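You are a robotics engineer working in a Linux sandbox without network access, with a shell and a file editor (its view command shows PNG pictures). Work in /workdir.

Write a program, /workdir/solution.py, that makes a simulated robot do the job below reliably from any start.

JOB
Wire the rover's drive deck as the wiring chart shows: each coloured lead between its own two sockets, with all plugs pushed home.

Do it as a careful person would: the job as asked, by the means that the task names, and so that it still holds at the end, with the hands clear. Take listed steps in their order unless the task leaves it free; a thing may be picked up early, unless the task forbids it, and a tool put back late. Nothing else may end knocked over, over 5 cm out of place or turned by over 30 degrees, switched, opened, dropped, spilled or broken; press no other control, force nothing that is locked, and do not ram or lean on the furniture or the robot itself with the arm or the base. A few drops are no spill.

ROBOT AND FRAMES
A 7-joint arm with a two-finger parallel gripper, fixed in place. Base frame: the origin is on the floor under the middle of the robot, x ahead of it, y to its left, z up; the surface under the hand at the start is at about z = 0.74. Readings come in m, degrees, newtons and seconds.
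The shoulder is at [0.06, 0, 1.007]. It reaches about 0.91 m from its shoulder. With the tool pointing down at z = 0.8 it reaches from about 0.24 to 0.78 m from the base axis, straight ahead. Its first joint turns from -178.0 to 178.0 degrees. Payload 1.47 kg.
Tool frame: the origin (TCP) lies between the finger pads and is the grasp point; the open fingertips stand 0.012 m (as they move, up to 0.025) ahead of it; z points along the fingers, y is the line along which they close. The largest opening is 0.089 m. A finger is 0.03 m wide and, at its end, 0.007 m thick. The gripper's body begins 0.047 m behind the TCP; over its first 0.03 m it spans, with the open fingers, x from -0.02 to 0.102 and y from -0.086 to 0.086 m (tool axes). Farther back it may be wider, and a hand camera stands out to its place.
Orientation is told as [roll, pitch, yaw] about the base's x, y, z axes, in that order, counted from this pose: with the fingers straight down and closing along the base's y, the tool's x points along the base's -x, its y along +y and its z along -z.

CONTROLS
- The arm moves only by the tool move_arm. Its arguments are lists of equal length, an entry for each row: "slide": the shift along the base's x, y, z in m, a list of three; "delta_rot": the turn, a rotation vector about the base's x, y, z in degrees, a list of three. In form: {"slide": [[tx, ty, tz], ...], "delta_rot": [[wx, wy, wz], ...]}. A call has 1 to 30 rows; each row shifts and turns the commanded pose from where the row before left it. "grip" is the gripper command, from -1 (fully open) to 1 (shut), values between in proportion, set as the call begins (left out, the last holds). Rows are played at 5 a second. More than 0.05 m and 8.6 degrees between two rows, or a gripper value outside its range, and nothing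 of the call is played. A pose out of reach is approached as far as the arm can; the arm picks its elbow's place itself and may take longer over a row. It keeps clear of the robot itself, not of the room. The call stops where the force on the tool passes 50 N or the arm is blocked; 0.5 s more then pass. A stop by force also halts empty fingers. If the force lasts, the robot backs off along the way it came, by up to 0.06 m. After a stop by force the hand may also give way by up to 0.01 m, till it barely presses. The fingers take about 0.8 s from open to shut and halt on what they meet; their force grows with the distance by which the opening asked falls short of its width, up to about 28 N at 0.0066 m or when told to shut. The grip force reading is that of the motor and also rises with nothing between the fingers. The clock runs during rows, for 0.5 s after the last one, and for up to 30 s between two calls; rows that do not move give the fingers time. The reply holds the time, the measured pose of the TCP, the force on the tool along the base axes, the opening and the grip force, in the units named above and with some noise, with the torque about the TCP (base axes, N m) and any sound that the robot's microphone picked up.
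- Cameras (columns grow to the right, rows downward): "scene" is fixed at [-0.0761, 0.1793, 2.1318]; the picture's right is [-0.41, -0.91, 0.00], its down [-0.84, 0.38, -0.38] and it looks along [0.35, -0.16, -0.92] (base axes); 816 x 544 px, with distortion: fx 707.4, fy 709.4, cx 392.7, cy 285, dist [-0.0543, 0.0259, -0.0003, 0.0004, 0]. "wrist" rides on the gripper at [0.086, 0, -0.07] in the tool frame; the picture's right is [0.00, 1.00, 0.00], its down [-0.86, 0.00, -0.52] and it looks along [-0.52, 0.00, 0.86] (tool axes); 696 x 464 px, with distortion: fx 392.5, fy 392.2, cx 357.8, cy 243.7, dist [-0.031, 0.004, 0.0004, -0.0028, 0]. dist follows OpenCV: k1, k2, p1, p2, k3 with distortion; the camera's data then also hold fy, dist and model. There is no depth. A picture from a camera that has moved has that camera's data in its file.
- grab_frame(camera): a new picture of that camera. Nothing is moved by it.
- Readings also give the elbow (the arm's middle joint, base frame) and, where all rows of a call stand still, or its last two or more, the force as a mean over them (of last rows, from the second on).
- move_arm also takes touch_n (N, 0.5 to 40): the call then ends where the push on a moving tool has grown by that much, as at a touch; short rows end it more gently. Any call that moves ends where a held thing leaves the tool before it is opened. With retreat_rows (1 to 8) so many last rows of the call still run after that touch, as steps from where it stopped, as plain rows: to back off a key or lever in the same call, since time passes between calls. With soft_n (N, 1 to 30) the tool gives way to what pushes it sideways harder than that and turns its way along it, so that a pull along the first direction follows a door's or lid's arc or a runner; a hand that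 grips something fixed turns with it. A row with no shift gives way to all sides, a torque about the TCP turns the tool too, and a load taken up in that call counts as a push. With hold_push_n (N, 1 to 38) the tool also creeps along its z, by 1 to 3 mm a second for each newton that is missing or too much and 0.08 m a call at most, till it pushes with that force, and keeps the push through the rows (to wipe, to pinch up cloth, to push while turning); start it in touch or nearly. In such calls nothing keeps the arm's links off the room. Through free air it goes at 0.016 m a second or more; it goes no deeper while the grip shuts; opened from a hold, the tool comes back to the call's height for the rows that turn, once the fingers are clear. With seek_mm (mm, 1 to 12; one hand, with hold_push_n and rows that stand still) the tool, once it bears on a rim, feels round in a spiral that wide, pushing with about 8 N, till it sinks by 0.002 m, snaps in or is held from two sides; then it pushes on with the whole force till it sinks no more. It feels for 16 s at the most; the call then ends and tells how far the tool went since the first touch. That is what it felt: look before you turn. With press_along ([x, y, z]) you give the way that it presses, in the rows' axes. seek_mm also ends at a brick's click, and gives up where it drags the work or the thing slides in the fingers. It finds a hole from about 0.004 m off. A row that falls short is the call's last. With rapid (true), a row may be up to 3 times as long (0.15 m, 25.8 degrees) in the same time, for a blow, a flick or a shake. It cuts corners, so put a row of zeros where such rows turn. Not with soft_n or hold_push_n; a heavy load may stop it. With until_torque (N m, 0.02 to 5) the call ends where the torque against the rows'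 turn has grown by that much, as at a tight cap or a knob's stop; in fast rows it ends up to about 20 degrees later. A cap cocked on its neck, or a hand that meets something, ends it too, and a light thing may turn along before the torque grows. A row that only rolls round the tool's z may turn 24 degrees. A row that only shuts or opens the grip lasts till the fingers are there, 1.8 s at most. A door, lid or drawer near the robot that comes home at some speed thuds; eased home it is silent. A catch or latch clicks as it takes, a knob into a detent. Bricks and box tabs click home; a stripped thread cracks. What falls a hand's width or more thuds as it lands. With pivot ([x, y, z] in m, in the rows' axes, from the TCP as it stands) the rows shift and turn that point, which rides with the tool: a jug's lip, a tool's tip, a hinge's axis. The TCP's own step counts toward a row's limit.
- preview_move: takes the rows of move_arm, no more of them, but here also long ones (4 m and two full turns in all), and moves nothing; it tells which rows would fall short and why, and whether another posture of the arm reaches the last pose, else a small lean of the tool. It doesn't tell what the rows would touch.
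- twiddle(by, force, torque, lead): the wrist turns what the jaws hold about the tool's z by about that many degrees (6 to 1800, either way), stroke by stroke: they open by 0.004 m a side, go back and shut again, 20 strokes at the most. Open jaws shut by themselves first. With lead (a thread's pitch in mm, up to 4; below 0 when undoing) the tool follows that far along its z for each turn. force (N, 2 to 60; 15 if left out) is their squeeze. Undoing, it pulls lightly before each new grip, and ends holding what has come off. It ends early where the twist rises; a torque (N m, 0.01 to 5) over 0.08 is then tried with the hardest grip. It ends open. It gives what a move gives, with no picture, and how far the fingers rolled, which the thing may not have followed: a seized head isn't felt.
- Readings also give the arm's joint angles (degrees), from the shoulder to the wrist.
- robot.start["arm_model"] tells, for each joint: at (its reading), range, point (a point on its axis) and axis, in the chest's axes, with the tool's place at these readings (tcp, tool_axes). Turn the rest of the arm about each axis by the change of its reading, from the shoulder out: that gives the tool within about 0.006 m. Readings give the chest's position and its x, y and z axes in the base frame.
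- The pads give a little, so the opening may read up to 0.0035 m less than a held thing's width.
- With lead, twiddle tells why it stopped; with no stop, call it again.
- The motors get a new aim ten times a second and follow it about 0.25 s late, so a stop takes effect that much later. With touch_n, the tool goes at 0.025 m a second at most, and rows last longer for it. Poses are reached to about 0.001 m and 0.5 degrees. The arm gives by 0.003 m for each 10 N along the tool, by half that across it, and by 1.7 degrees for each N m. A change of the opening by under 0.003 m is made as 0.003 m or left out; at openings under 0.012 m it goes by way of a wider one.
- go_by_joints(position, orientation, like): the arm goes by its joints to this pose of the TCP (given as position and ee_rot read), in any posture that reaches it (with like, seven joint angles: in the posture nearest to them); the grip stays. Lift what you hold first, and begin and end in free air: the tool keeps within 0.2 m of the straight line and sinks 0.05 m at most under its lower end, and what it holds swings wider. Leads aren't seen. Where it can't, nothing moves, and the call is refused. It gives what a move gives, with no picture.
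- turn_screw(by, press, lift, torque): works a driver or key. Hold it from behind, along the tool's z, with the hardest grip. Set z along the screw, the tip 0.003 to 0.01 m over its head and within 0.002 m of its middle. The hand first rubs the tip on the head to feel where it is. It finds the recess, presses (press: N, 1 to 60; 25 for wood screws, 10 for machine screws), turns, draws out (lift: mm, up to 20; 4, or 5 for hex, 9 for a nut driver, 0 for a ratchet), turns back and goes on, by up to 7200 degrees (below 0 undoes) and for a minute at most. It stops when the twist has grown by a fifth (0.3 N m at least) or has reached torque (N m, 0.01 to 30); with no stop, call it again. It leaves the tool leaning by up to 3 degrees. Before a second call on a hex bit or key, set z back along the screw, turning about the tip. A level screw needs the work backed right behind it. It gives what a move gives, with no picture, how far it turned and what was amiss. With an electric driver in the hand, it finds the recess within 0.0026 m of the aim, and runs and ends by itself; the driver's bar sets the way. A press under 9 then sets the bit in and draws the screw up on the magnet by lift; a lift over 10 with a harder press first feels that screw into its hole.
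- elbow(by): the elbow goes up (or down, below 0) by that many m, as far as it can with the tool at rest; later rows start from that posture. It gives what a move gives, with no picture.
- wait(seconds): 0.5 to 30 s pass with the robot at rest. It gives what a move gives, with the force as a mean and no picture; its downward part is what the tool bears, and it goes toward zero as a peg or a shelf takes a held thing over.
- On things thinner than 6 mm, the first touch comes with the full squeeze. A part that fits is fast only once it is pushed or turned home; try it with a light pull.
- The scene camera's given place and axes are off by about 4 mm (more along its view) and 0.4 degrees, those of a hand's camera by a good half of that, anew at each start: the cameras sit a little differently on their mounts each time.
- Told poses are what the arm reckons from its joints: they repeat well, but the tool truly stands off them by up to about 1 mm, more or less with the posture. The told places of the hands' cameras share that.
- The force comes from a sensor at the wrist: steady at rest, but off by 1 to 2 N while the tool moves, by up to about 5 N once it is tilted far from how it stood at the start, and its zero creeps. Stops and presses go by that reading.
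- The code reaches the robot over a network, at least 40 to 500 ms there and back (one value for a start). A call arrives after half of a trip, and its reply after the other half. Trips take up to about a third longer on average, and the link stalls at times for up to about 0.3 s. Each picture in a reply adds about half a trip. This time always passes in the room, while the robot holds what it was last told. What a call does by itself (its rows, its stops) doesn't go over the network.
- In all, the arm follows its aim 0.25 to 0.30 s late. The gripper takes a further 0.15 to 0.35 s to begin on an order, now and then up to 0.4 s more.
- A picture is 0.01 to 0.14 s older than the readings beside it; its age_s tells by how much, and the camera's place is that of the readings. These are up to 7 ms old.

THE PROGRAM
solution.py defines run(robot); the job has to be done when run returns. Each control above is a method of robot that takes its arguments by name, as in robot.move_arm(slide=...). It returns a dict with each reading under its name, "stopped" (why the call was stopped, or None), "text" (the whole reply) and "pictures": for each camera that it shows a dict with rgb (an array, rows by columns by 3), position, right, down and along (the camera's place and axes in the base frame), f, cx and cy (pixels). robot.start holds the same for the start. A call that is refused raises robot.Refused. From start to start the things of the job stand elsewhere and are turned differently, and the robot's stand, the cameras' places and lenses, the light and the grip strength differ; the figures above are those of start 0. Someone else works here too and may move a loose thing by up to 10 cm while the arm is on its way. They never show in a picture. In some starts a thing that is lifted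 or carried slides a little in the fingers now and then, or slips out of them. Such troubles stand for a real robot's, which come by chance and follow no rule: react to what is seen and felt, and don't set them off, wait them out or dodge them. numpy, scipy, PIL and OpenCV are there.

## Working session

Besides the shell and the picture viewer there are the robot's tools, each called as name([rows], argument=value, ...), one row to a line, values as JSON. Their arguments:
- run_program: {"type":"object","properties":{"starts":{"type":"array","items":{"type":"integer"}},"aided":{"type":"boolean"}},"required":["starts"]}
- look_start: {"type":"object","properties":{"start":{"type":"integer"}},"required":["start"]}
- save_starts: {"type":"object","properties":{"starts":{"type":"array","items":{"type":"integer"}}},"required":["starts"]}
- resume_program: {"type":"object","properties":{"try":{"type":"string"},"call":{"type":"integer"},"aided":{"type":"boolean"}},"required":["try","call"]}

Start 0 reads:
t: 0.0
position: [0.3661, 0.1369, 0.9978]
ee_rot: [0.0, -0.1, 0.0]
force: [0.0, 0.0, 0.0]
moment: [0.0, 0.0, 0.0]
opening: 0.0889
grip_force: 0.0
joint angles: [64.2, -33.7, -33.0, 137.2, -18.5, 72.9, -138.6]
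elbow: [0.0309, -0.126, 1.275]
chest position: [0.0, 0.0002, 1.0071]
chest axes: [[1.0, 0.0, 0.0], [0.0, 1.0, 0.0], [0.0, 0.0, 1.0]]
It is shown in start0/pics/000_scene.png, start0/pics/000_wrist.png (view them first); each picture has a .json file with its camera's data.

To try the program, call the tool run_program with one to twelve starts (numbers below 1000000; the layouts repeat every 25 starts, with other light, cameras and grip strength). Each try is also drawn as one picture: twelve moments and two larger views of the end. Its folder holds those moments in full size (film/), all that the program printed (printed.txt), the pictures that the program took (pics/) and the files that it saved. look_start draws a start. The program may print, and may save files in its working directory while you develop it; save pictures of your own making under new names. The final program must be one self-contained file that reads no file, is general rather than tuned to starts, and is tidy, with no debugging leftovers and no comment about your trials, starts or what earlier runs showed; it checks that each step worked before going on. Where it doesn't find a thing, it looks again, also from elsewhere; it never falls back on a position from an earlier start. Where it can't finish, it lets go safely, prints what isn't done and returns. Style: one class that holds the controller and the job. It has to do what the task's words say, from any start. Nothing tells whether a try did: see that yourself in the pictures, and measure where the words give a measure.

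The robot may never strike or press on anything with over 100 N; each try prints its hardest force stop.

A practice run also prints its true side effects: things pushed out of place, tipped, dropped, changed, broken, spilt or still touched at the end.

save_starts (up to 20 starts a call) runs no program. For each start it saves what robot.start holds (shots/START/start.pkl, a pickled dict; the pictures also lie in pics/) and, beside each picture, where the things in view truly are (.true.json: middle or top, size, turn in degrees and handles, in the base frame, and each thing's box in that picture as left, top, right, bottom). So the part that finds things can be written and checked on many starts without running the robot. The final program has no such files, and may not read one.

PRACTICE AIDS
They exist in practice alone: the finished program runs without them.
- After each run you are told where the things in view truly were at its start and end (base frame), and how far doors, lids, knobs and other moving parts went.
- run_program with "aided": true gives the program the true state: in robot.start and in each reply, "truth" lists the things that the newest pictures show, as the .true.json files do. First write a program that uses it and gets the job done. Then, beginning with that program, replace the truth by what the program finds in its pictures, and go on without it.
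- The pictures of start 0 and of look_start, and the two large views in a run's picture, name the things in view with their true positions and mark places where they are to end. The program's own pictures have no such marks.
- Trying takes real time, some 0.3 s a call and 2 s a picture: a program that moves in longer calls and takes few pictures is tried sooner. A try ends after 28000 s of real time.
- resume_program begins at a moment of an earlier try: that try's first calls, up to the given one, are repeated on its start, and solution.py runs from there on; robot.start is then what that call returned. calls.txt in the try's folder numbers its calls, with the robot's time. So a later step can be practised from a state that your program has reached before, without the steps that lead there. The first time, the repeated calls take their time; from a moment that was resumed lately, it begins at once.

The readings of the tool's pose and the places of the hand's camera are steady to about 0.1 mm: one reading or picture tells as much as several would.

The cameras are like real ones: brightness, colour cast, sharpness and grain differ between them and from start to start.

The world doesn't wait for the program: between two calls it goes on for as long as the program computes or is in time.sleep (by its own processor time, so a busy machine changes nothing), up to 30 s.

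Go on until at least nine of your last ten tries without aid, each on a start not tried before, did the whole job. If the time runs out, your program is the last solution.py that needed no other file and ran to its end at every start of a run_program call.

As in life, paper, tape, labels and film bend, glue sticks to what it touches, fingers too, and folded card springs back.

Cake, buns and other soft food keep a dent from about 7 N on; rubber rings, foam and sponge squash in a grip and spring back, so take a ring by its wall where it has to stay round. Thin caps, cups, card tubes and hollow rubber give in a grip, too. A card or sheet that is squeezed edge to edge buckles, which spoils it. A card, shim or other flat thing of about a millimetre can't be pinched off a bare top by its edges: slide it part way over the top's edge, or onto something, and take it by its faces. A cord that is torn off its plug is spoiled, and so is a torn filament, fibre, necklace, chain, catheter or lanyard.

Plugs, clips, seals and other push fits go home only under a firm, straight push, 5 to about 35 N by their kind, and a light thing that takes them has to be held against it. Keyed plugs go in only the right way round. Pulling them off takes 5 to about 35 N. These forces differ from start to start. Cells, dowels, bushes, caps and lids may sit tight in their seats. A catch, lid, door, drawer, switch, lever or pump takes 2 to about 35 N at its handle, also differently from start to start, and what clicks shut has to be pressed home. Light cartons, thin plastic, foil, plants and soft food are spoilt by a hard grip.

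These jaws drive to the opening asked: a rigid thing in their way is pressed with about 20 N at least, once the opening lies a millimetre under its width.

```bash
cd /workdir; ls -laR . | head -50; cat start0/pics/*.json
```

```text
.:
total 16
drwxr-xr-x  4 agent agent 4096 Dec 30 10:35 .
drwxr-xr-x 22 root  root  4096 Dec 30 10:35 ..
drwxr-xr-x  2 agent agent 4096 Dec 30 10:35 pics
drwxr-xr-x  3 agent agent 4096 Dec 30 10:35 start0

./pics:
total 8
drwxr-xr-x 2 agent agent 4096 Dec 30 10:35 .
drwxr-xr-x 4 agent agent 4096 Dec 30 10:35 ..

./start0:
total 12
drwxr-xr-x 3 agent agent 4096 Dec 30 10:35 .
drwxr-xr-x 4 agent agent 4096 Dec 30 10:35 ..
drwxr-xr-x 2 agent agent 4096 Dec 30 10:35 pics

./start0/pics:
total 1096
drwxr-xr-x 2 agent agent   4096 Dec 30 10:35 .
drwxr-xr-x 3 agent agent   4096 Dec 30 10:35 ..
-rw-r--r-- 1 agent agent    278 Jan  1  1970 000_scene.json
-rw-r--r-- 1 agent agent 629226 Jan  1  1970 000_scene.png
-rw-r--r-- 1 agent agent    270 Jan  1  1970 000_wrist.json
-rw-r--r-- 1 agent agent 472781 Jan  1  1970 000_wrist.png
{"position": [-0.0761, 0.1793, 2.1318], "right": [-0.4129, -0.9108, 0.0], "down": [-0.8424, 0.3819, -0.3802], "along": [0.3463, -0.157, -0.9249], "f": 707.4, "cx": 392.7, "cy": 285.0, "fy": 709.4, "dist": [-0.0543, 0.0259, -0.0003, 0.0004, 0], "model": "radial", "age_s": 0.123}{"position": [0.2796, 0.1362, 1.067], "right": [-0.0011, 1.0, -0.0007], "down": [0.8554, 0.0013, 0.5181], "along": [0.5181, -0.0, -0.8554], "f": 392.5, "cx": 357.8, "cy": 243.7, "fy": 392.2, "dist": [-0.031, 0.004, 0.0004, -0.0028, 0], "model": "radial", "age_s": 0.117}
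```

View /workdir/start0/pics/000_scene.png

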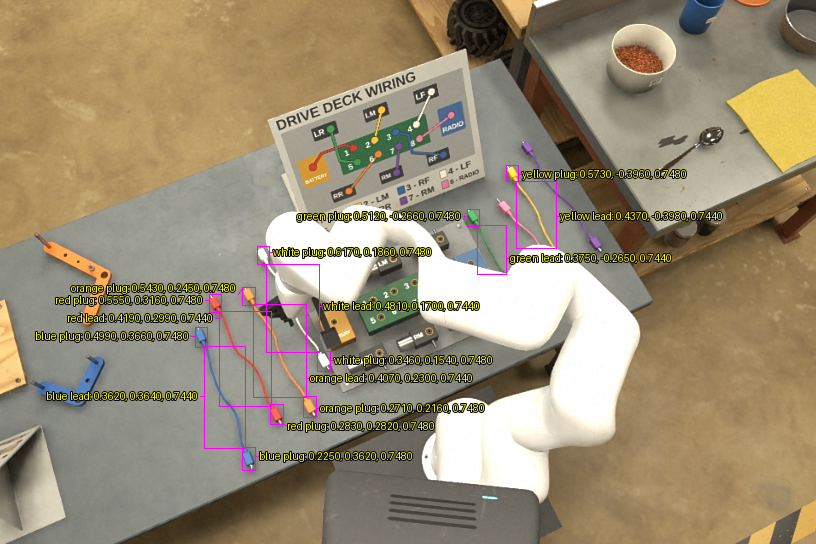

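View /workdir/start0/pics/000_wrist.png

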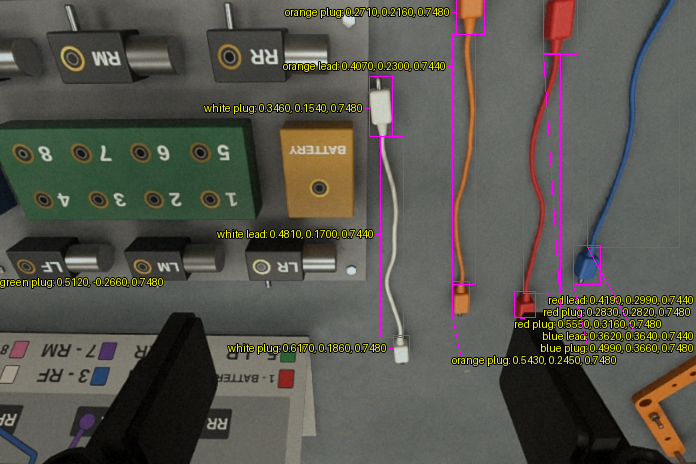

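save_starts(starts=[0,1,2,3,4,5,6,7,8,9,10,11])

```text
shots/0: start.pkl, pics/000_scene.true.json, pics/000_wrist.true.json
shots/1: start.pkl, pics/000_scene.true.json, pics/000_wrist.true.json
shots/2: start.pkl, pics/000_scene.true.json, pics/000_wrist.true.json
shots/3: start.pkl, pics/000_scene.true.json, pics/000_wrist.true.json
shots/4: start.pkl, pics/000_scene.true.json, pics/000_wrist.true.json
shots/5: start.pkl, pics/000_scene.true.json, pics/000_wrist.true.json
shots/6: start.pkl, pics/000_scene.true.json, pics/000_wrist.true.json
shots/7: start.pkl, pics/000_scene.true.json, pics/000_wrist.true.json
shots/8: start.pkl, pics/000_scene.true.json, pics/000_wrist.true.json
shots/9: start.pkl, pics/000_scene.true.json, pics/000_wrist.true.json
shots/10: start.pkl, pics/000_scene.true.json, pics/000_wrist.true.json
shots/11: start.pkl, pics/000_scene.true.json, pics/000_wrist.true.json
```

```bash
cd /workdir; nproc; free -g; python3 -c "import cv2,scipy,numpy,PIL,sys;print(cv2.__version__,scipy.__version__,numpy.__version__,PIL.__version__,sys.version)"; pip list 2>/dev/null; fc-list | head
```

```text
2
               total        used        free      shared  buff/cache   available
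Mem:               3           0           3           0           0           3
Swap:              0           0           0
4.12.0 1.16.1 2.3.5 12.3.0 3.13.15 (main, Aug  5 2026, 12:25:43) [GCC 15.3.0]bash: fc-list: command not found
```

```bash
cd /workdir; ls -R shots/0; python3 -c "
import pickle,json
d=pickle.load(open('shots/0/start.pkl','rb'))
for k,v in d.items():
    if k=='pictures':
        for c,p in v.items(): print(c,{a:(b if a!='rgb' else b.shape) for a,b in p.items()})
    else: print(k,v)
t=json.load(open('shots/0/pics/000_scene.true.json'))
print(type(t))
for x in (t if isinstance(t,list) else t.items()): print(x)
"
```

```text
shots/0:
pics
start.pkl

shots/0/pics:
000_scene.json
000_scene.png
000_scene.true.json
000_wrist.json
000_wrist.png
000_wrist.true.json
stopped None
text t: 0.0
position: [0.3661, 0.1369, 0.9978]
ee_rot: [0.0, -0.1, 0.0]
force: [0.0, 0.0, 0.0]
moment: [0.0, 0.0, 0.0]
opening: 0.0889
grip_force: 0.0
joint angles: [64.2, -33.7, -33.0, 137.2, -18.5, 72.9, -138.6]
elbow: [0.0309, -0.126, 1.275]
chest position: [0.0, 0.0002, 1.0071]
chest axes: [[1.0, 0.0, 0.0], [0.0, 1.0, 0.0], [0.0, 0.0, 1.0]]
t 0.0
position [0.3661, 0.1369, 0.9978]
ee_rot [0.0, -0.1, 0.0]
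force [0.0, 0.0, 0.0]
moment [0.0, 0.0, 0.0]
opening 0.0889
grip_force 0.0
joint angles [64.2, -33.7, -33.0, 137.2, -18.5, 72.9, -138.6]
elbow [0.0309, -0.126, 1.275]
chest position [0.0, 0.0002, 1.0071]
chest axes [[1.0, 0.0, 0.0], [0.0, 1.0, 0.0], [0.0, 0.0, 1.0]]
scene {'position': array([-0.0761,  0.1793,  2.1318]), 'right': array([-0.4129, -0.9108,  0.    ]), 'down': array([-0.8424,  0.3819, -0.3802]), 'along': array([ 0.3463, -0.157 , -0.9249]), 'f': 707.4, 'cx': 392.7, 'cy': 285.0, 'fy': 709.4, 'dist': array([-0.0543,  0.0259, -0.0003,  0.0004,  0.    ]), 'model': 'radial', 'age_s': 0.123, 'rgb': (544, 816, 3)}
wrist {'position': array([0.2796, 0.1362, 1.067 ]), 'right': array([-1.1e-03,  1.0e+00, -7.0e-04]), 'down': array([0.8554, 0.0013, 0.5181]), 'along': array([ 0.5181, -0.    , -0.8554]), 'f': 392.5, 'cx': 357.8, 'cy': 243.7, 'fy': 392.2, 'dist': array([-0.031 ,  0.004 ,  0.0004, -0.0028,  0.    ]), 'model': 'radial', 'age_s': 0.117, 'rgb': (464, 696, 3)}
arm_model {'at': [64.2, -33.69, -32.98, 137.2, -18.48, 72.87, -138.59], 'range': [[-175.0, 175.0], [-116.0, 118.0], [-175.0, 175.0], [-3.0, 181.0], [-175.0, 175.0], [-95.0, 178.0], [-175.0, 175.0]], 'point': [[0.06, 0.0, 0.0], [0.06, 0.0, 0.0], [-0.0108, -0.1463, 0.2438], [0.0309, -0.1258, 0.2682], [0.3088, 0.0868, 0.2377], [0.3088, 0.0868, 0.2377], [0.3658, 0.137, 0.1407]], 'axis': [[0.0, 0.0, 1.0], [-0.9003, 0.4353, 0.0], [-0.2415, -0.4994, 0.832], [-0.5581, 0.7729, 0.302], [0.7166, 0.6324, -0.2943], [-0.6619, 0.7496, -0.001], [0.0009, -0.0006, -1.0]], 'slides': [False, False, False, False, False, False, False], 'tcp': [0.366, 0.1369, -0.0091], 'tool_axes': [[-1.0, -0.0007, -0.0009], [-0.0007, 1.0, -0.0006], [0.0009, -0.0006, -1.0]]}
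<class 'dict'>
('time_s', 0.0)
('things', [{'name': 'red lead', 'centre': [0.419, 0.299, 0.744], 'corners': [[0.534, 0.314, 0.748], [0.304, 0.285, 0.748], [0.304, 0.285, 0.748], [0.534, 0.314, 0.748]], 'top_z': 0.748, 'box': [219, 311, 271, 406]}, {'name': 'red plug', 'centre': [0.283, 0.282, 0.748], 'size': [0.016, 0.016, 0.046], 'yaw': -83.0, 'tilt': 90, 'foot_top_z': [0.74, 0.756], 'box': [270, 404, 283, 424]}, {'name': 'red plug', 'centre': [0.555, 0.316, 0.748], 'size': [0.016, 0.016, 0.046], 'yaw': -83.0, 'tilt': 90, 'foot_top_z': [0.74, 0.756], 'box': [209, 294, 221, 312]}, {'name': 'yellow lead', 'centre': [0.437, -0.398, 0.744], 'corners': [[0.553, -0.397, 0.748], [0.321, -0.4, 0.748], [0.321, -0.4, 0.748], [0.553, -0.397, 0.748]], 'top_z': 0.748, 'box': [516, 181, 556, 248]}, {'name': 'yellow plug', 'centre': [0.573, -0.396, 0.748], 'size': [0.016, 0.016, 0.046], 'yaw': -89.0, 'tilt': 90, 'foot_top_z': [0.74, 0.756], 'box': [506, 165, 518, 181]}, {'name': 'blue lead', 'centre': [0.362, 0.364, 0.744], 'corners': [[0.478, 0.366, 0.748], [0.246, 0.362, 0.748], [0.246, 0.362, 0.748], [0.478, 0.366, 0.748]], 'top_z': 0.748, 'box': [204, 346, 245, 448]}, {'name': 'blue plug', 'centre': [0.225, 0.362, 0.748], 'size': [0.016, 0.016, 0.046], 'yaw': -89.0, 'tilt': 90, 'foot_top_z': [0.74, 0.756], 'box': [242, 447, 255, 470]}, {'name': 'blue plug', 'centre': [0.499, 0.366, 0.748], 'size': [0.016, 0.016, 0.046], 'yaw': -89.0, 'tilt': 90, 'foot_top_z': [0.74, 0.756], 'box': [195, 327, 207, 347]}, {'name': 'white lead', 'centre': [0.481, 0.17, 0.744], 'corners': [[0.597, 0.184, 0.748], [0.366, 0.157, 0.748], [0.366, 0.157, 0.748], [0.597, 0.184, 0.748]], 'top_z': 0.748, 'box': [266, 264, 319, 352]}, {'name': 'white plug', 'centre': [0.346, 0.154, 0.748], 'size': [0.016, 0.016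, 0.046], 'yaw': -84.0, 'tilt': 90, 'foot_top_z': [0.74, 0.756], 'box': [317, 351, 330, 371]}, {'name': 'white plug', 'centre': [0.617, 0.186, 0.748], 'size': [0.016, 0.016, 0.046], 'yaw': -83.0, 'tilt': 90, 'foot_top_z': [0.74, 0.756], 'box': [257, 246, 269, 264]}, {'name': 'green lead', 'centre': [0.375, -0.265, 0.744], 'corners': [[0.264, -0.243, 0.748], [0.264, -0.243, 0.748], [0.491, -0.267, 0.748], [0.491, -0.267, 0.748]], 'top_z': 0.748, 'box': [477, 225, 506, 274]}, {'name': 'green plug', 'centre': [0.512, -0.266, 0.748], 'size': [0.016, 0.016, 0.046], 'yaw': -87.0, 'tilt': 90, 'foot_top_z': [0.74, 0.756], 'box': [467, 209, 479, 226]}, {'name': 'orange lead', 'centre': [0.407, 0.23, 0.744], 'corners': [[0.522, 0.242, 0.748], [0.291, 0.218, 0.748], [0.291, 0.218, 0.748], [0.522, 0.242, 0.748]], 'top_z': 0.748, 'box': [253, 304, 306, 397]}, {'name': 'orange plug', 'centre': [0.271, 0.216, 0.748], 'size': [0.016, 0.016, 0.046], 'yaw': -84.0, 'tilt': 90, 'foot_top_z': [0.74, 0.756], 'box': [303, 396, 316, 417]}, {'name': 'orange plug', 'centre': [0.543, 0.245, 0.748], 'size': [0.016, 0.016, 0.046], 'yaw': -84.0, 'tilt': 90, 'foot_top_z': [0.74, 0.756], 'box': [242, 287, 255, 305]}])
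```

```bash
cd /workdir; mkdir -p v; python3 -c "
import pickle,cv2,numpy as np
for g in range(3):
    ims=[pickle.load(open(f'shots/{i}/start.pkl','rb'))['pictures']['scene']['rgb'] for i in range(4*g,4*g+4)]
    print([i.shape for i in ims])
    m=np.vstack([np.hstack(ims[:2]),np.hstack(ims[2:])])
    cv2.imwrite(f'v/sc{g}.png',m[:,:,::-1])
"
```

```text
[(544, 816, 3), (544, 816, 3), (544, 816, 3), (544, 816, 3)]
[(544, 816, 3), (544, 816, 3), (544, 816, 3), (544, 816, 3)]
[(544, 816, 3), (544, 816, 3), (544, 816, 3), (544, 816, 3)]
```

View /workdir/v/sc0.png

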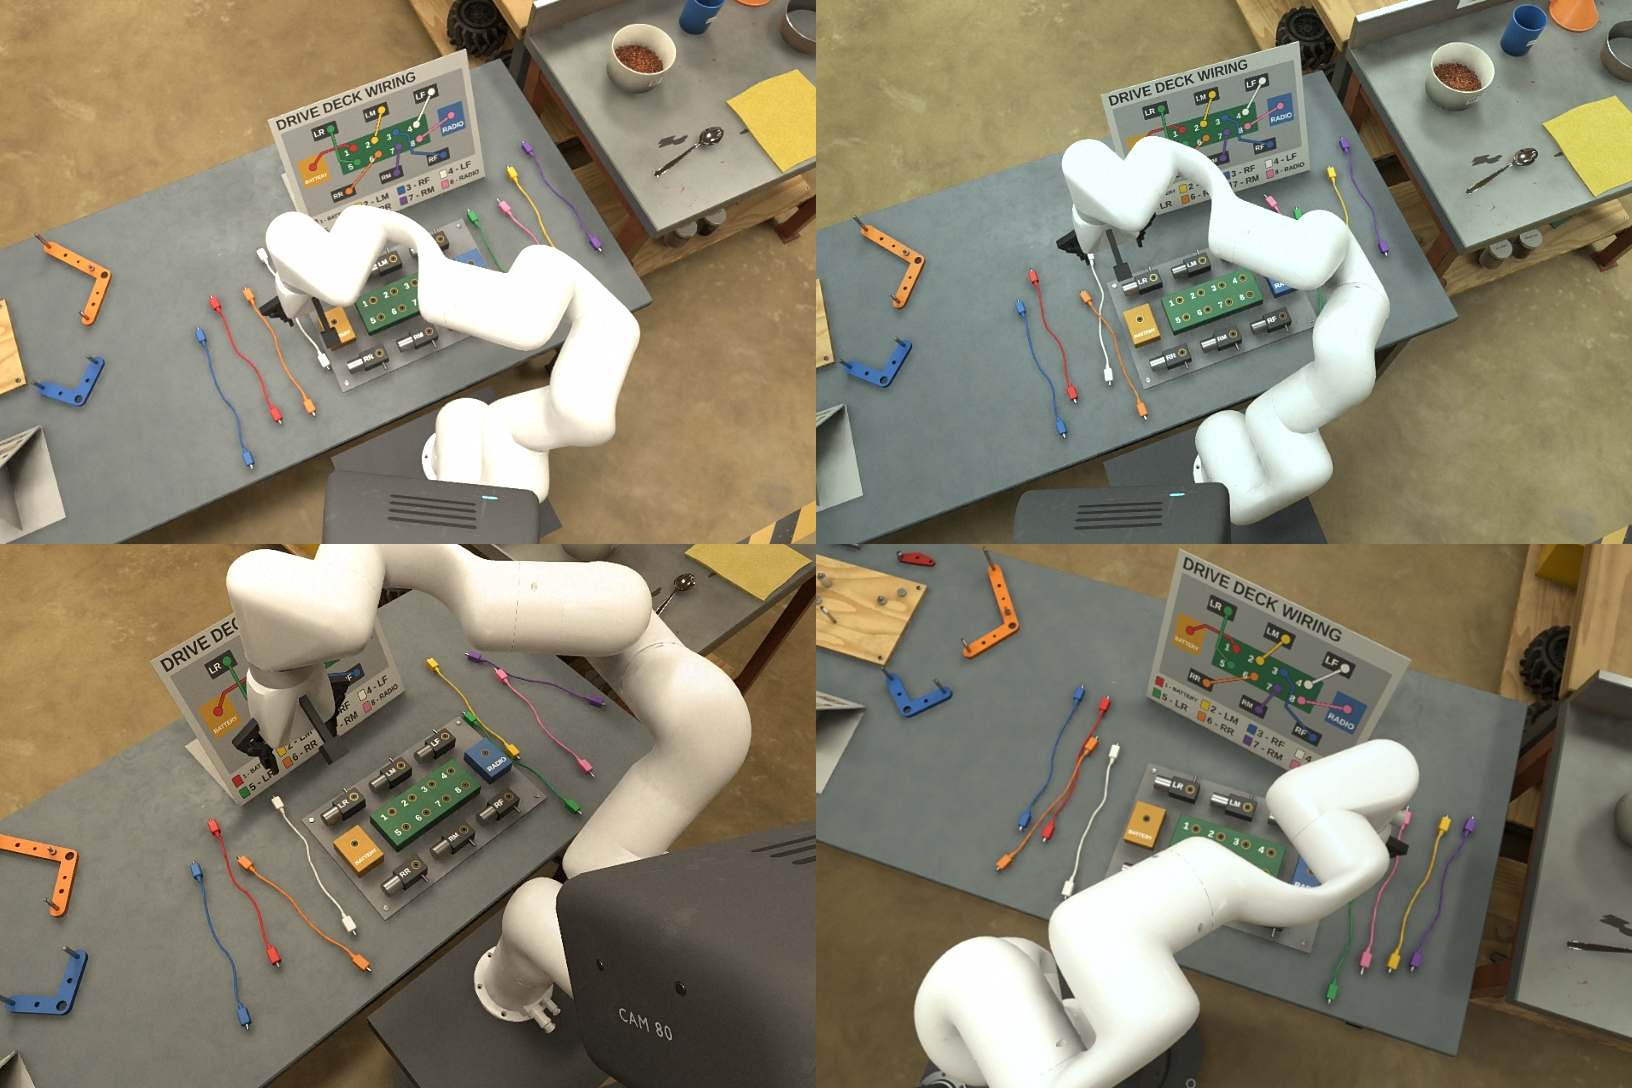

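View /workdir/v/sc1.png

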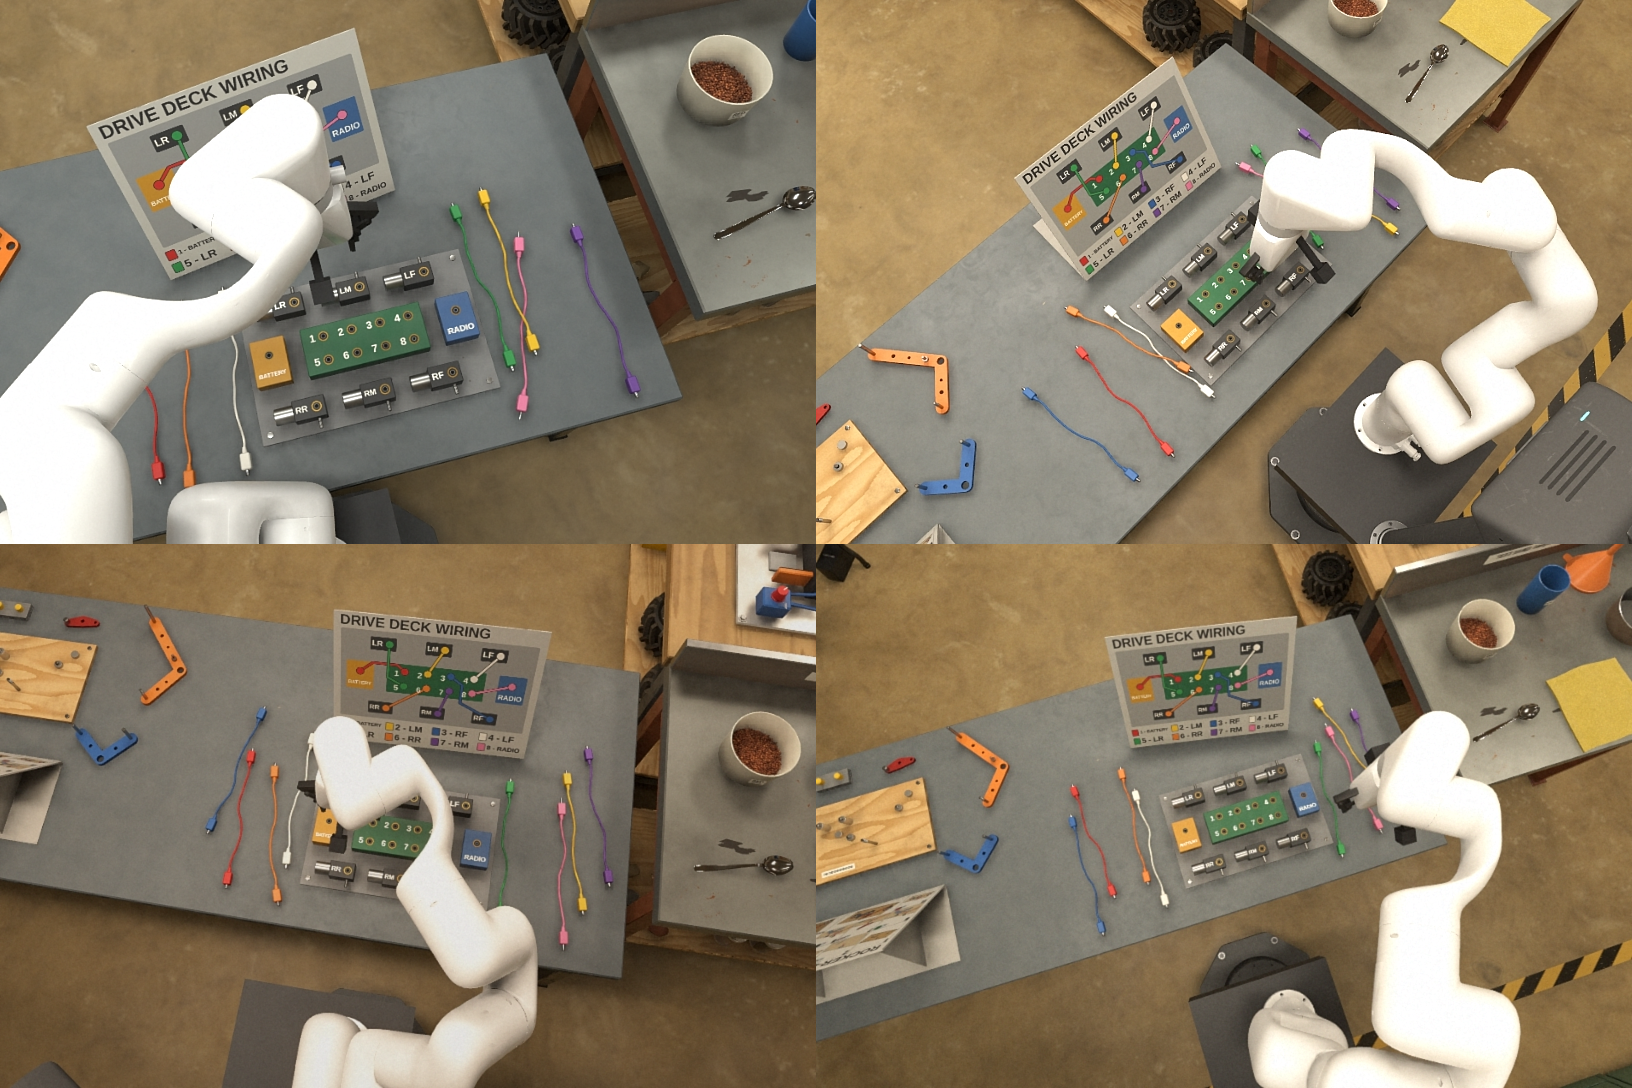

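View /workdir/v/sc2.png

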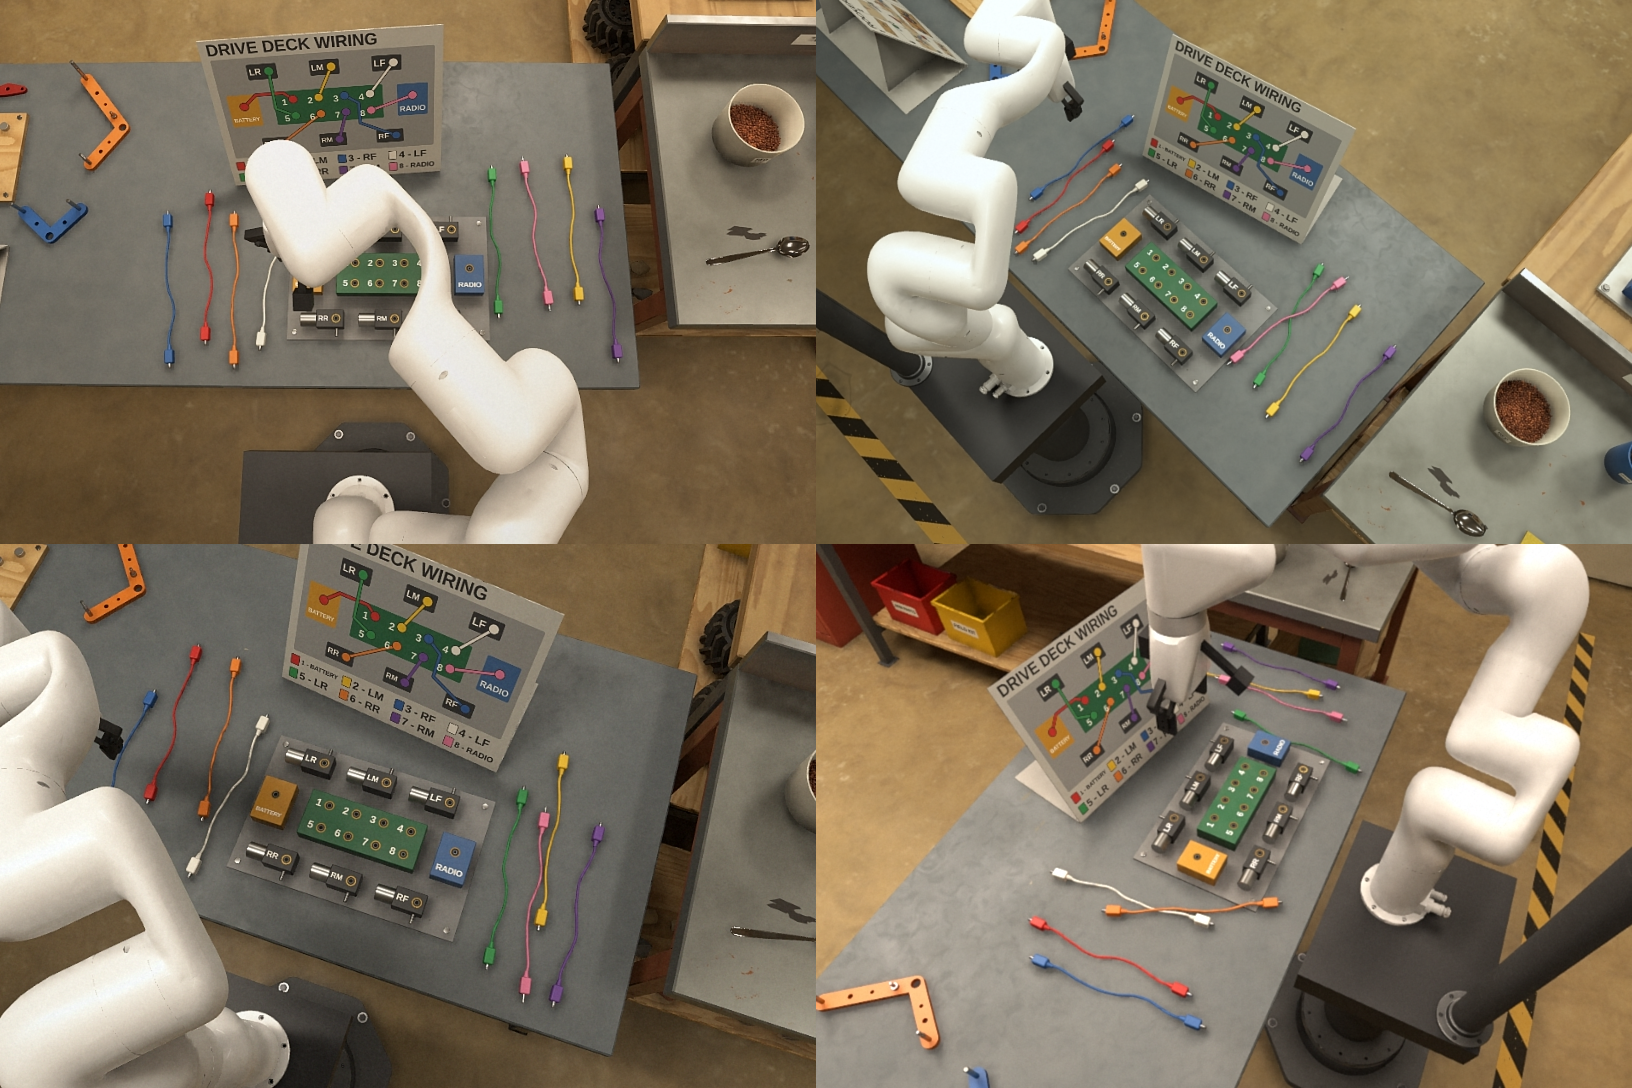

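save_starts(starts=[12,13,14,15,16,17,18,19,20,21,22,23,24])

```text
shots/12: start.pkl, pics/000_scene.true.json, pics/000_wrist.true.json
shots/13: start.pkl, pics/000_scene.true.json, pics/000_wrist.true.json
shots/14: start.pkl, pics/000_scene.true.json, pics/000_wrist.true.json
shots/15: start.pkl, pics/000_scene.true.json, pics/000_wrist.true.json
shots/16: start.pkl, pics/000_scene.true.json, pics/000_wrist.true.json
shots/17: start.pkl, pics/000_scene.true.json, pics/000_wrist.true.json
shots/18: start.pkl, pics/000_scene.true.json, pics/000_wrist.true.json
shots/19: start.pkl, pics/000_scene.true.json, pics/000_wrist.true.json
shots/20: start.pkl, pics/000_scene.true.json, pics/000_wrist.true.json
shots/21: start.pkl, pics/000_scene.true.json, pics/000_wrist.true.json
shots/22: start.pkl, pics/000_scene.true.json, pics/000_wrist.true.json
shots/23: start.pkl, pics/000_scene.true.json, pics/000_wrist.true.json
shots/24: start.pkl, pics/000_scene.true.json, pics/000_wrist.true.json
```

look_start(start=10)

```text
t: 0.0
position: [0.3817, 0.3207, 0.9999]
ee_rot: [0.0, 0.0, 0.0]
force: [0.0, 0.0, 0.0]
moment: [0.0, 0.0, 0.0]
opening: 0.0888
grip_force: 0.2
joint angles: [43.7, -4.0, 1.2, 116.0, 0.1, 68.0, -135.2]
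elbow: [0.0819, 0.0229, 1.3031]
chest position: [0.0001, 0.0, 1.007]
chest axes: [[1.0, 0.0, 0.0], [0.0, 1.0, 0.0], [0.0, 0.0, 1.0]]
pictures: runs/003_start10/pics/000_scene.png, runs/003_start10/pics/000_wrist.png
```

```bash
cd /workdir; python3 -c "
import pickle,cv2,numpy as np
ims=[pickle.load(open(f'shots/{i}/start.pkl','rb'))['pictures']['scene']['rgb'] for i in range(12,25)]
ims=[cv2.resize(i,(612,408),interpolation=cv2.INTER_AREA) for i in ims]
ims+= [ims[0]*0]*2
m=np.vstack([np.hstack(ims[3*k:3*k+3]) for k in range(3)])
cv2.imwrite('v/sc3.png',m[:,:,::-1])
m=np.vstack([np.hstack(ims[9:11]),np.hstack(ims[11:13])])
cv2.imwrite('v/sc4.png',m[:,:,::-1])
for i in range(25):
    d=pickle.load(open(f'shots/{i}/start.pkl','rb'))
    w=d['pictures']['wrist'];s=d['pictures']['scene']
    print(i,d['position'],d['ee_rot'],d['joint angles'],d['chest position'],np.round(w['position']-d['position'],4),w['along'],w['f'],w['rgb'].shape,s['position'])
"
```

```text
0 [0.3661, 0.1369, 0.9978] [0.0, -0.1, 0.0] [64.2, -33.7, -33.0, 137.2, -18.5, 72.9, -138.6] [0.0, 0.0002, 1.0071] [-0.0865 -0.0007  0.0692] [ 0.5181 -0.     -0.8554] 392.5 (464, 696, 3) [-0.0761  0.1793  2.1318]
1 [0.4582, 0.0661, 1.0177] [0.0, 0.0, 0.0] [92.1, -43.7, -62.3, 120.7, -37.9, 84.6, -137.7] [-0.0001, -0.0001, 1.007] [-0.0862  0.0008  0.0693] [ 5.165e-01 -2.000e-04 -8.563e-01] 392.5 (464, 696, 3) [-0.1108  0.1015  2.1371]
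2 [0.4529, 0.0944, 1.0403] [0.0, 0.0, -0.1] [94.3, -40.4, -60.3, 117.7, -34.4, 86.0, -136.1] [-0.0001, 0.0, 1.0069] [-0.0846  0.0003  0.0691] [ 5.169e-01 -5.000e-04 -8.560e-01] 392.5 (464, 696, 3) [-0.0209  0.3117  1.6991]
3 [0.4377, -0.306, 1.0073] [0.0, 0.0, 0.0] [-58.3, 1.9, 19.6, 108.2, -0.7, 70.0, 141.5] [0.0, -0.0001, 1.007] [-0.0861  0.001   0.0693] [ 0.5173  0.002  -0.8559] 392.5 (464, 696, 3) [ 0.1564 -0.2179  1.8838]
4 [0.4506, -0.1069, 1.0453] [0.0, 0.0, 0.0] [-99.5, -43.7, 60.7, 116.4, 37.1, 89.0, 131.9] [-0.0, 0.0, 1.0069] [-0.0846  0.0005  0.0693] [ 0.518   0.0021 -0.8555] 392.5 (464, 696, 3) [ 0.0795 -0.1188  1.8653]
5 [0.3912, 0.0188, 1.0918] [0.1, 0.0, -0.1] [73.8, -48.1, -43.7, 120.7, -31.2, 97.0, -142.9] [0.0001, 0.0, 1.0071] [-0.0854  0.0011  0.0688] [ 0.5173  0.0014 -0.8558] 392.5 (464, 696, 3) [0.132  0.4336 2.1618]
6 [0.4618, 0.0336, 1.0205] [0.0, 0.0, -0.1] [90.4, -47.6, -62.3, 120.0, -40.9, 87.6, -139.6] [-0.0001, -0.0, 1.0069] [-0.0845  0.0004  0.0689] [ 0.5178 -0.0027 -0.8555] 392.5 (464, 696, 3) [ 0.0754 -0.1089  2.1709]
7 [0.4565, -0.2312, 1.069] [0.0, 0.0, -0.1] [-31.2, -4.0, 0.9, 104.7, 0.1, 79.3, 149.8] [0.0, 0.0, 1.0069] [-0.086   0.0009  0.0694] [ 0.516  -0.0024 -0.8566] 392.5 (464, 696, 3) [0.3271 0.1148 1.8571]
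8 [0.4599, 0.0561, 1.0386] [0.0, -0.1, -0.1] [92.3, -44.9, -60.9, 117.6, -38.1, 88.5, -138.4] [-0.0, 0.0001, 1.007] [-0.086   0.0009  0.0694] [ 5.203e-01 -3.000e-04 -8.540e-01] 392.5 (464, 696, 3) [ 0.2043 -0.0632  1.8648]
9 [0.435, 0.2129, 1.0873] [0.0, 0.0, 0.0] [42.2, -9.3, -11.4, 107.0, -1.9, 82.1, -148.8] [-0.0001, 0.0001, 1.007] [-0.0864 -0.0008  0.0692] [ 5.172e-01  1.000e-04 -8.558e-01] 392.5 (464, 696, 3) [ 0.0855 -0.5155  2.1731]
10 [0.3817, 0.3207, 0.9999] [0.0, 0.0, 0.0] [43.7, -4.0, 1.2, 116.0, 0.1, 68.0, -135.2] [0.0001, 0.0, 1.007] [-0.0863  0.0006  0.0691] [ 0.5178  0.001  -0.8555] 392.5 (464, 696, 3) [ 0.1368 -0.203   1.8469]
11 [0.4654, 0.0223, 1.0452] [0.0, 0.0, 0.0] [84.0, -39.5, -60.4, 116.6, -33.6, 86.3, -147.2] [-0.0, -0.0001, 1.0068] [-0.0859 -0.0008  0.0689] [ 0.5161  0.0013 -0.8565] 392.5 (464, 696, 3) [0.1467 0.5766 1.6489]
12 [0.5174, -0.0103, 1.0277] [0.0, 0.0, 0.0] [92.1, -34.9, -74.7, 109.5, -33.8, 82.5, -154.4] [-0.0, -0.0, 1.007] [-0.0863  0.0005  0.0691] [ 5.188e-01  8.000e-04 -8.549e-01] 392.5 (464, 696, 3) [ 0.0883 -0.8385  1.5396]
13 [0.398, 0.3559, 1.0579] [0.0, 0.0, 0.0] [45.1, 2.2, 1.4, 99.4, -0.1, 78.4, -133.4] [0.0002, -0.0, 1.007] [-0.0856 -0.0005  0.0677] [ 5.180e-01 -2.000e-04 -8.554e-01] 392.5 (464, 696, 3) [ 0.223  -0.2899  1.8579]
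14 [0.3785, 0.1002, 1.0549] [-0.1, 0.0, 0.0] [65.9, -37.0, -35.6, 128.1, -20.7, 83.9, -141.5] [-0.0002, -0.0001, 1.0069] [-0.0866  0.0004  0.0691] [ 0.515  -0.001  -0.8573] 392.5 (464, 696, 3) [-0.0386  0.6251  1.5768]
15 [0.4183, -0.1985, 1.0675] [-0.1, -0.1, -0.1] [-44.0, -14.0, 13.1, 114.7, 3.2, 78.8, 148.2] [0.0, -0.0001, 1.0072] [-0.0864  0.0009  0.0691] [ 0.5184 -0.0019 -0.8552] 392.5 (464, 696, 3) [0.0698 0.2371 1.8023]
16 [0.4527, 0.2829, 0.9961] [0.0, 0.0, 0.0] [29.0, 1.8, 6.9, 110.1, -0.2, 68.2, -144.0] [0.0, 0.0001, 1.0071] [-0.0853  0.001   0.0691] [ 0.5166 -0.001  -0.8562] 392.5 (464, 696, 3) [-0.0341 -0.7107  1.481 ]
17 [0.3856, -0.2829, 1.0735] [0.0, 0.0, 0.0] [-34.2, -9.4, -6.2, 109.5, -1.0, 79.8, 139.9] [0.0001, 0.0001, 1.0072] [-0.0865 -0.0005  0.0694] [ 5.166e-01  4.000e-04 -8.562e-01] 392.5 (464, 696, 3) [0.1213 0.0784 1.9442]
18 [0.4695, -0.0184, 1.0775] [0.0, 0.0, 0.0] [81.7, -40.0, -59.9, 110.5, -33.8, 91.9, -152.4] [-0.0, 0.0, 1.007] [-0.0855  0.0008  0.0689] [ 5.190e-01  2.000e-04 -8.548e-01] 392.5 (464, 696, 3) [ 0.1989 -0.0832  1.8668]
19 [0.3973, 0.3566, 1.0553] [0.0, 0.0, 0.0] [45.2, 2.3, 1.4, 99.8, -0.1, 78.0, -133.4] [-0.0001, -0.0001, 1.0068] [-0.0861 -0.0003  0.0695] [ 5.174e-01  3.000e-04 -8.557e-01] 392.5 (464, 696, 3) [ 0.2445 -0.1184  1.9097]
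20 [0.3866, -0.255, 1.0853] [0.0, 0.0, 0.0] [-35.5, -12.5, -2.2, 110.7, -0.5, 81.7, 142.4] [-0.0, 0.0, 1.007] [-0.0861 -0.0008  0.0693] [ 5.186e-01 -2.000e-04 -8.550e-01] 392.5 (464, 696, 3) [0.2505 0.2569 1.883 ]
21 [0.3961, 0.2968, 1.0811] [0.0, 0.0, 0.1] [41.7, -5.9, -0.2, 104.7, 0.0, 81.2, -138.6] [-0.0, 0.0002, 1.0071] [-0.086   0.0012  0.0691] [ 0.5175  0.0009 -0.8557] 392.5 (464, 696, 3) [ 0.2233 -0.188   1.8403]
22 [0.4093, 0.1934, 1.0144] [0.1, 0.0, -0.2] [67.7, -18.6, -34.2, 124.5, -10.8, 71.3, -141.3] [0.0001, -0.0001, 1.007] [-0.0858  0.0008  0.0695] [ 5.179e-01  5.000e-04 -8.555e-01] 392.5 (464, 696, 3) [ 1.4000e-03 -3.2000e-02  2.2097e+00]
23 [0.4582, 0.0657, 1.059] [0.0, 0.0, 0.0] [91.0, -40.6, -59.2, 114.8, -34.0, 89.1, -140.2] [-0.0, -0.0, 1.007] [-0.0848 -0.0006  0.069 ] [ 5.172e-01 -1.000e-04 -8.558e-01] 392.5 (464, 696, 3) [-0.2527  0.8961  1.7409]
24 [0.3994, 0.3546, 1.0589] [0.0, 0.0, 0.0] [44.8, 2.2, 1.5, 99.3, 0.0, 78.5, -133.7] [0.0001, 0.0001, 1.007] [-0.0858 -0.0007  0.0693] [ 0.5182  0.0017 -0.8553] 392.5 (464, 696, 3) [0.2014 0.0506 1.8606]
```

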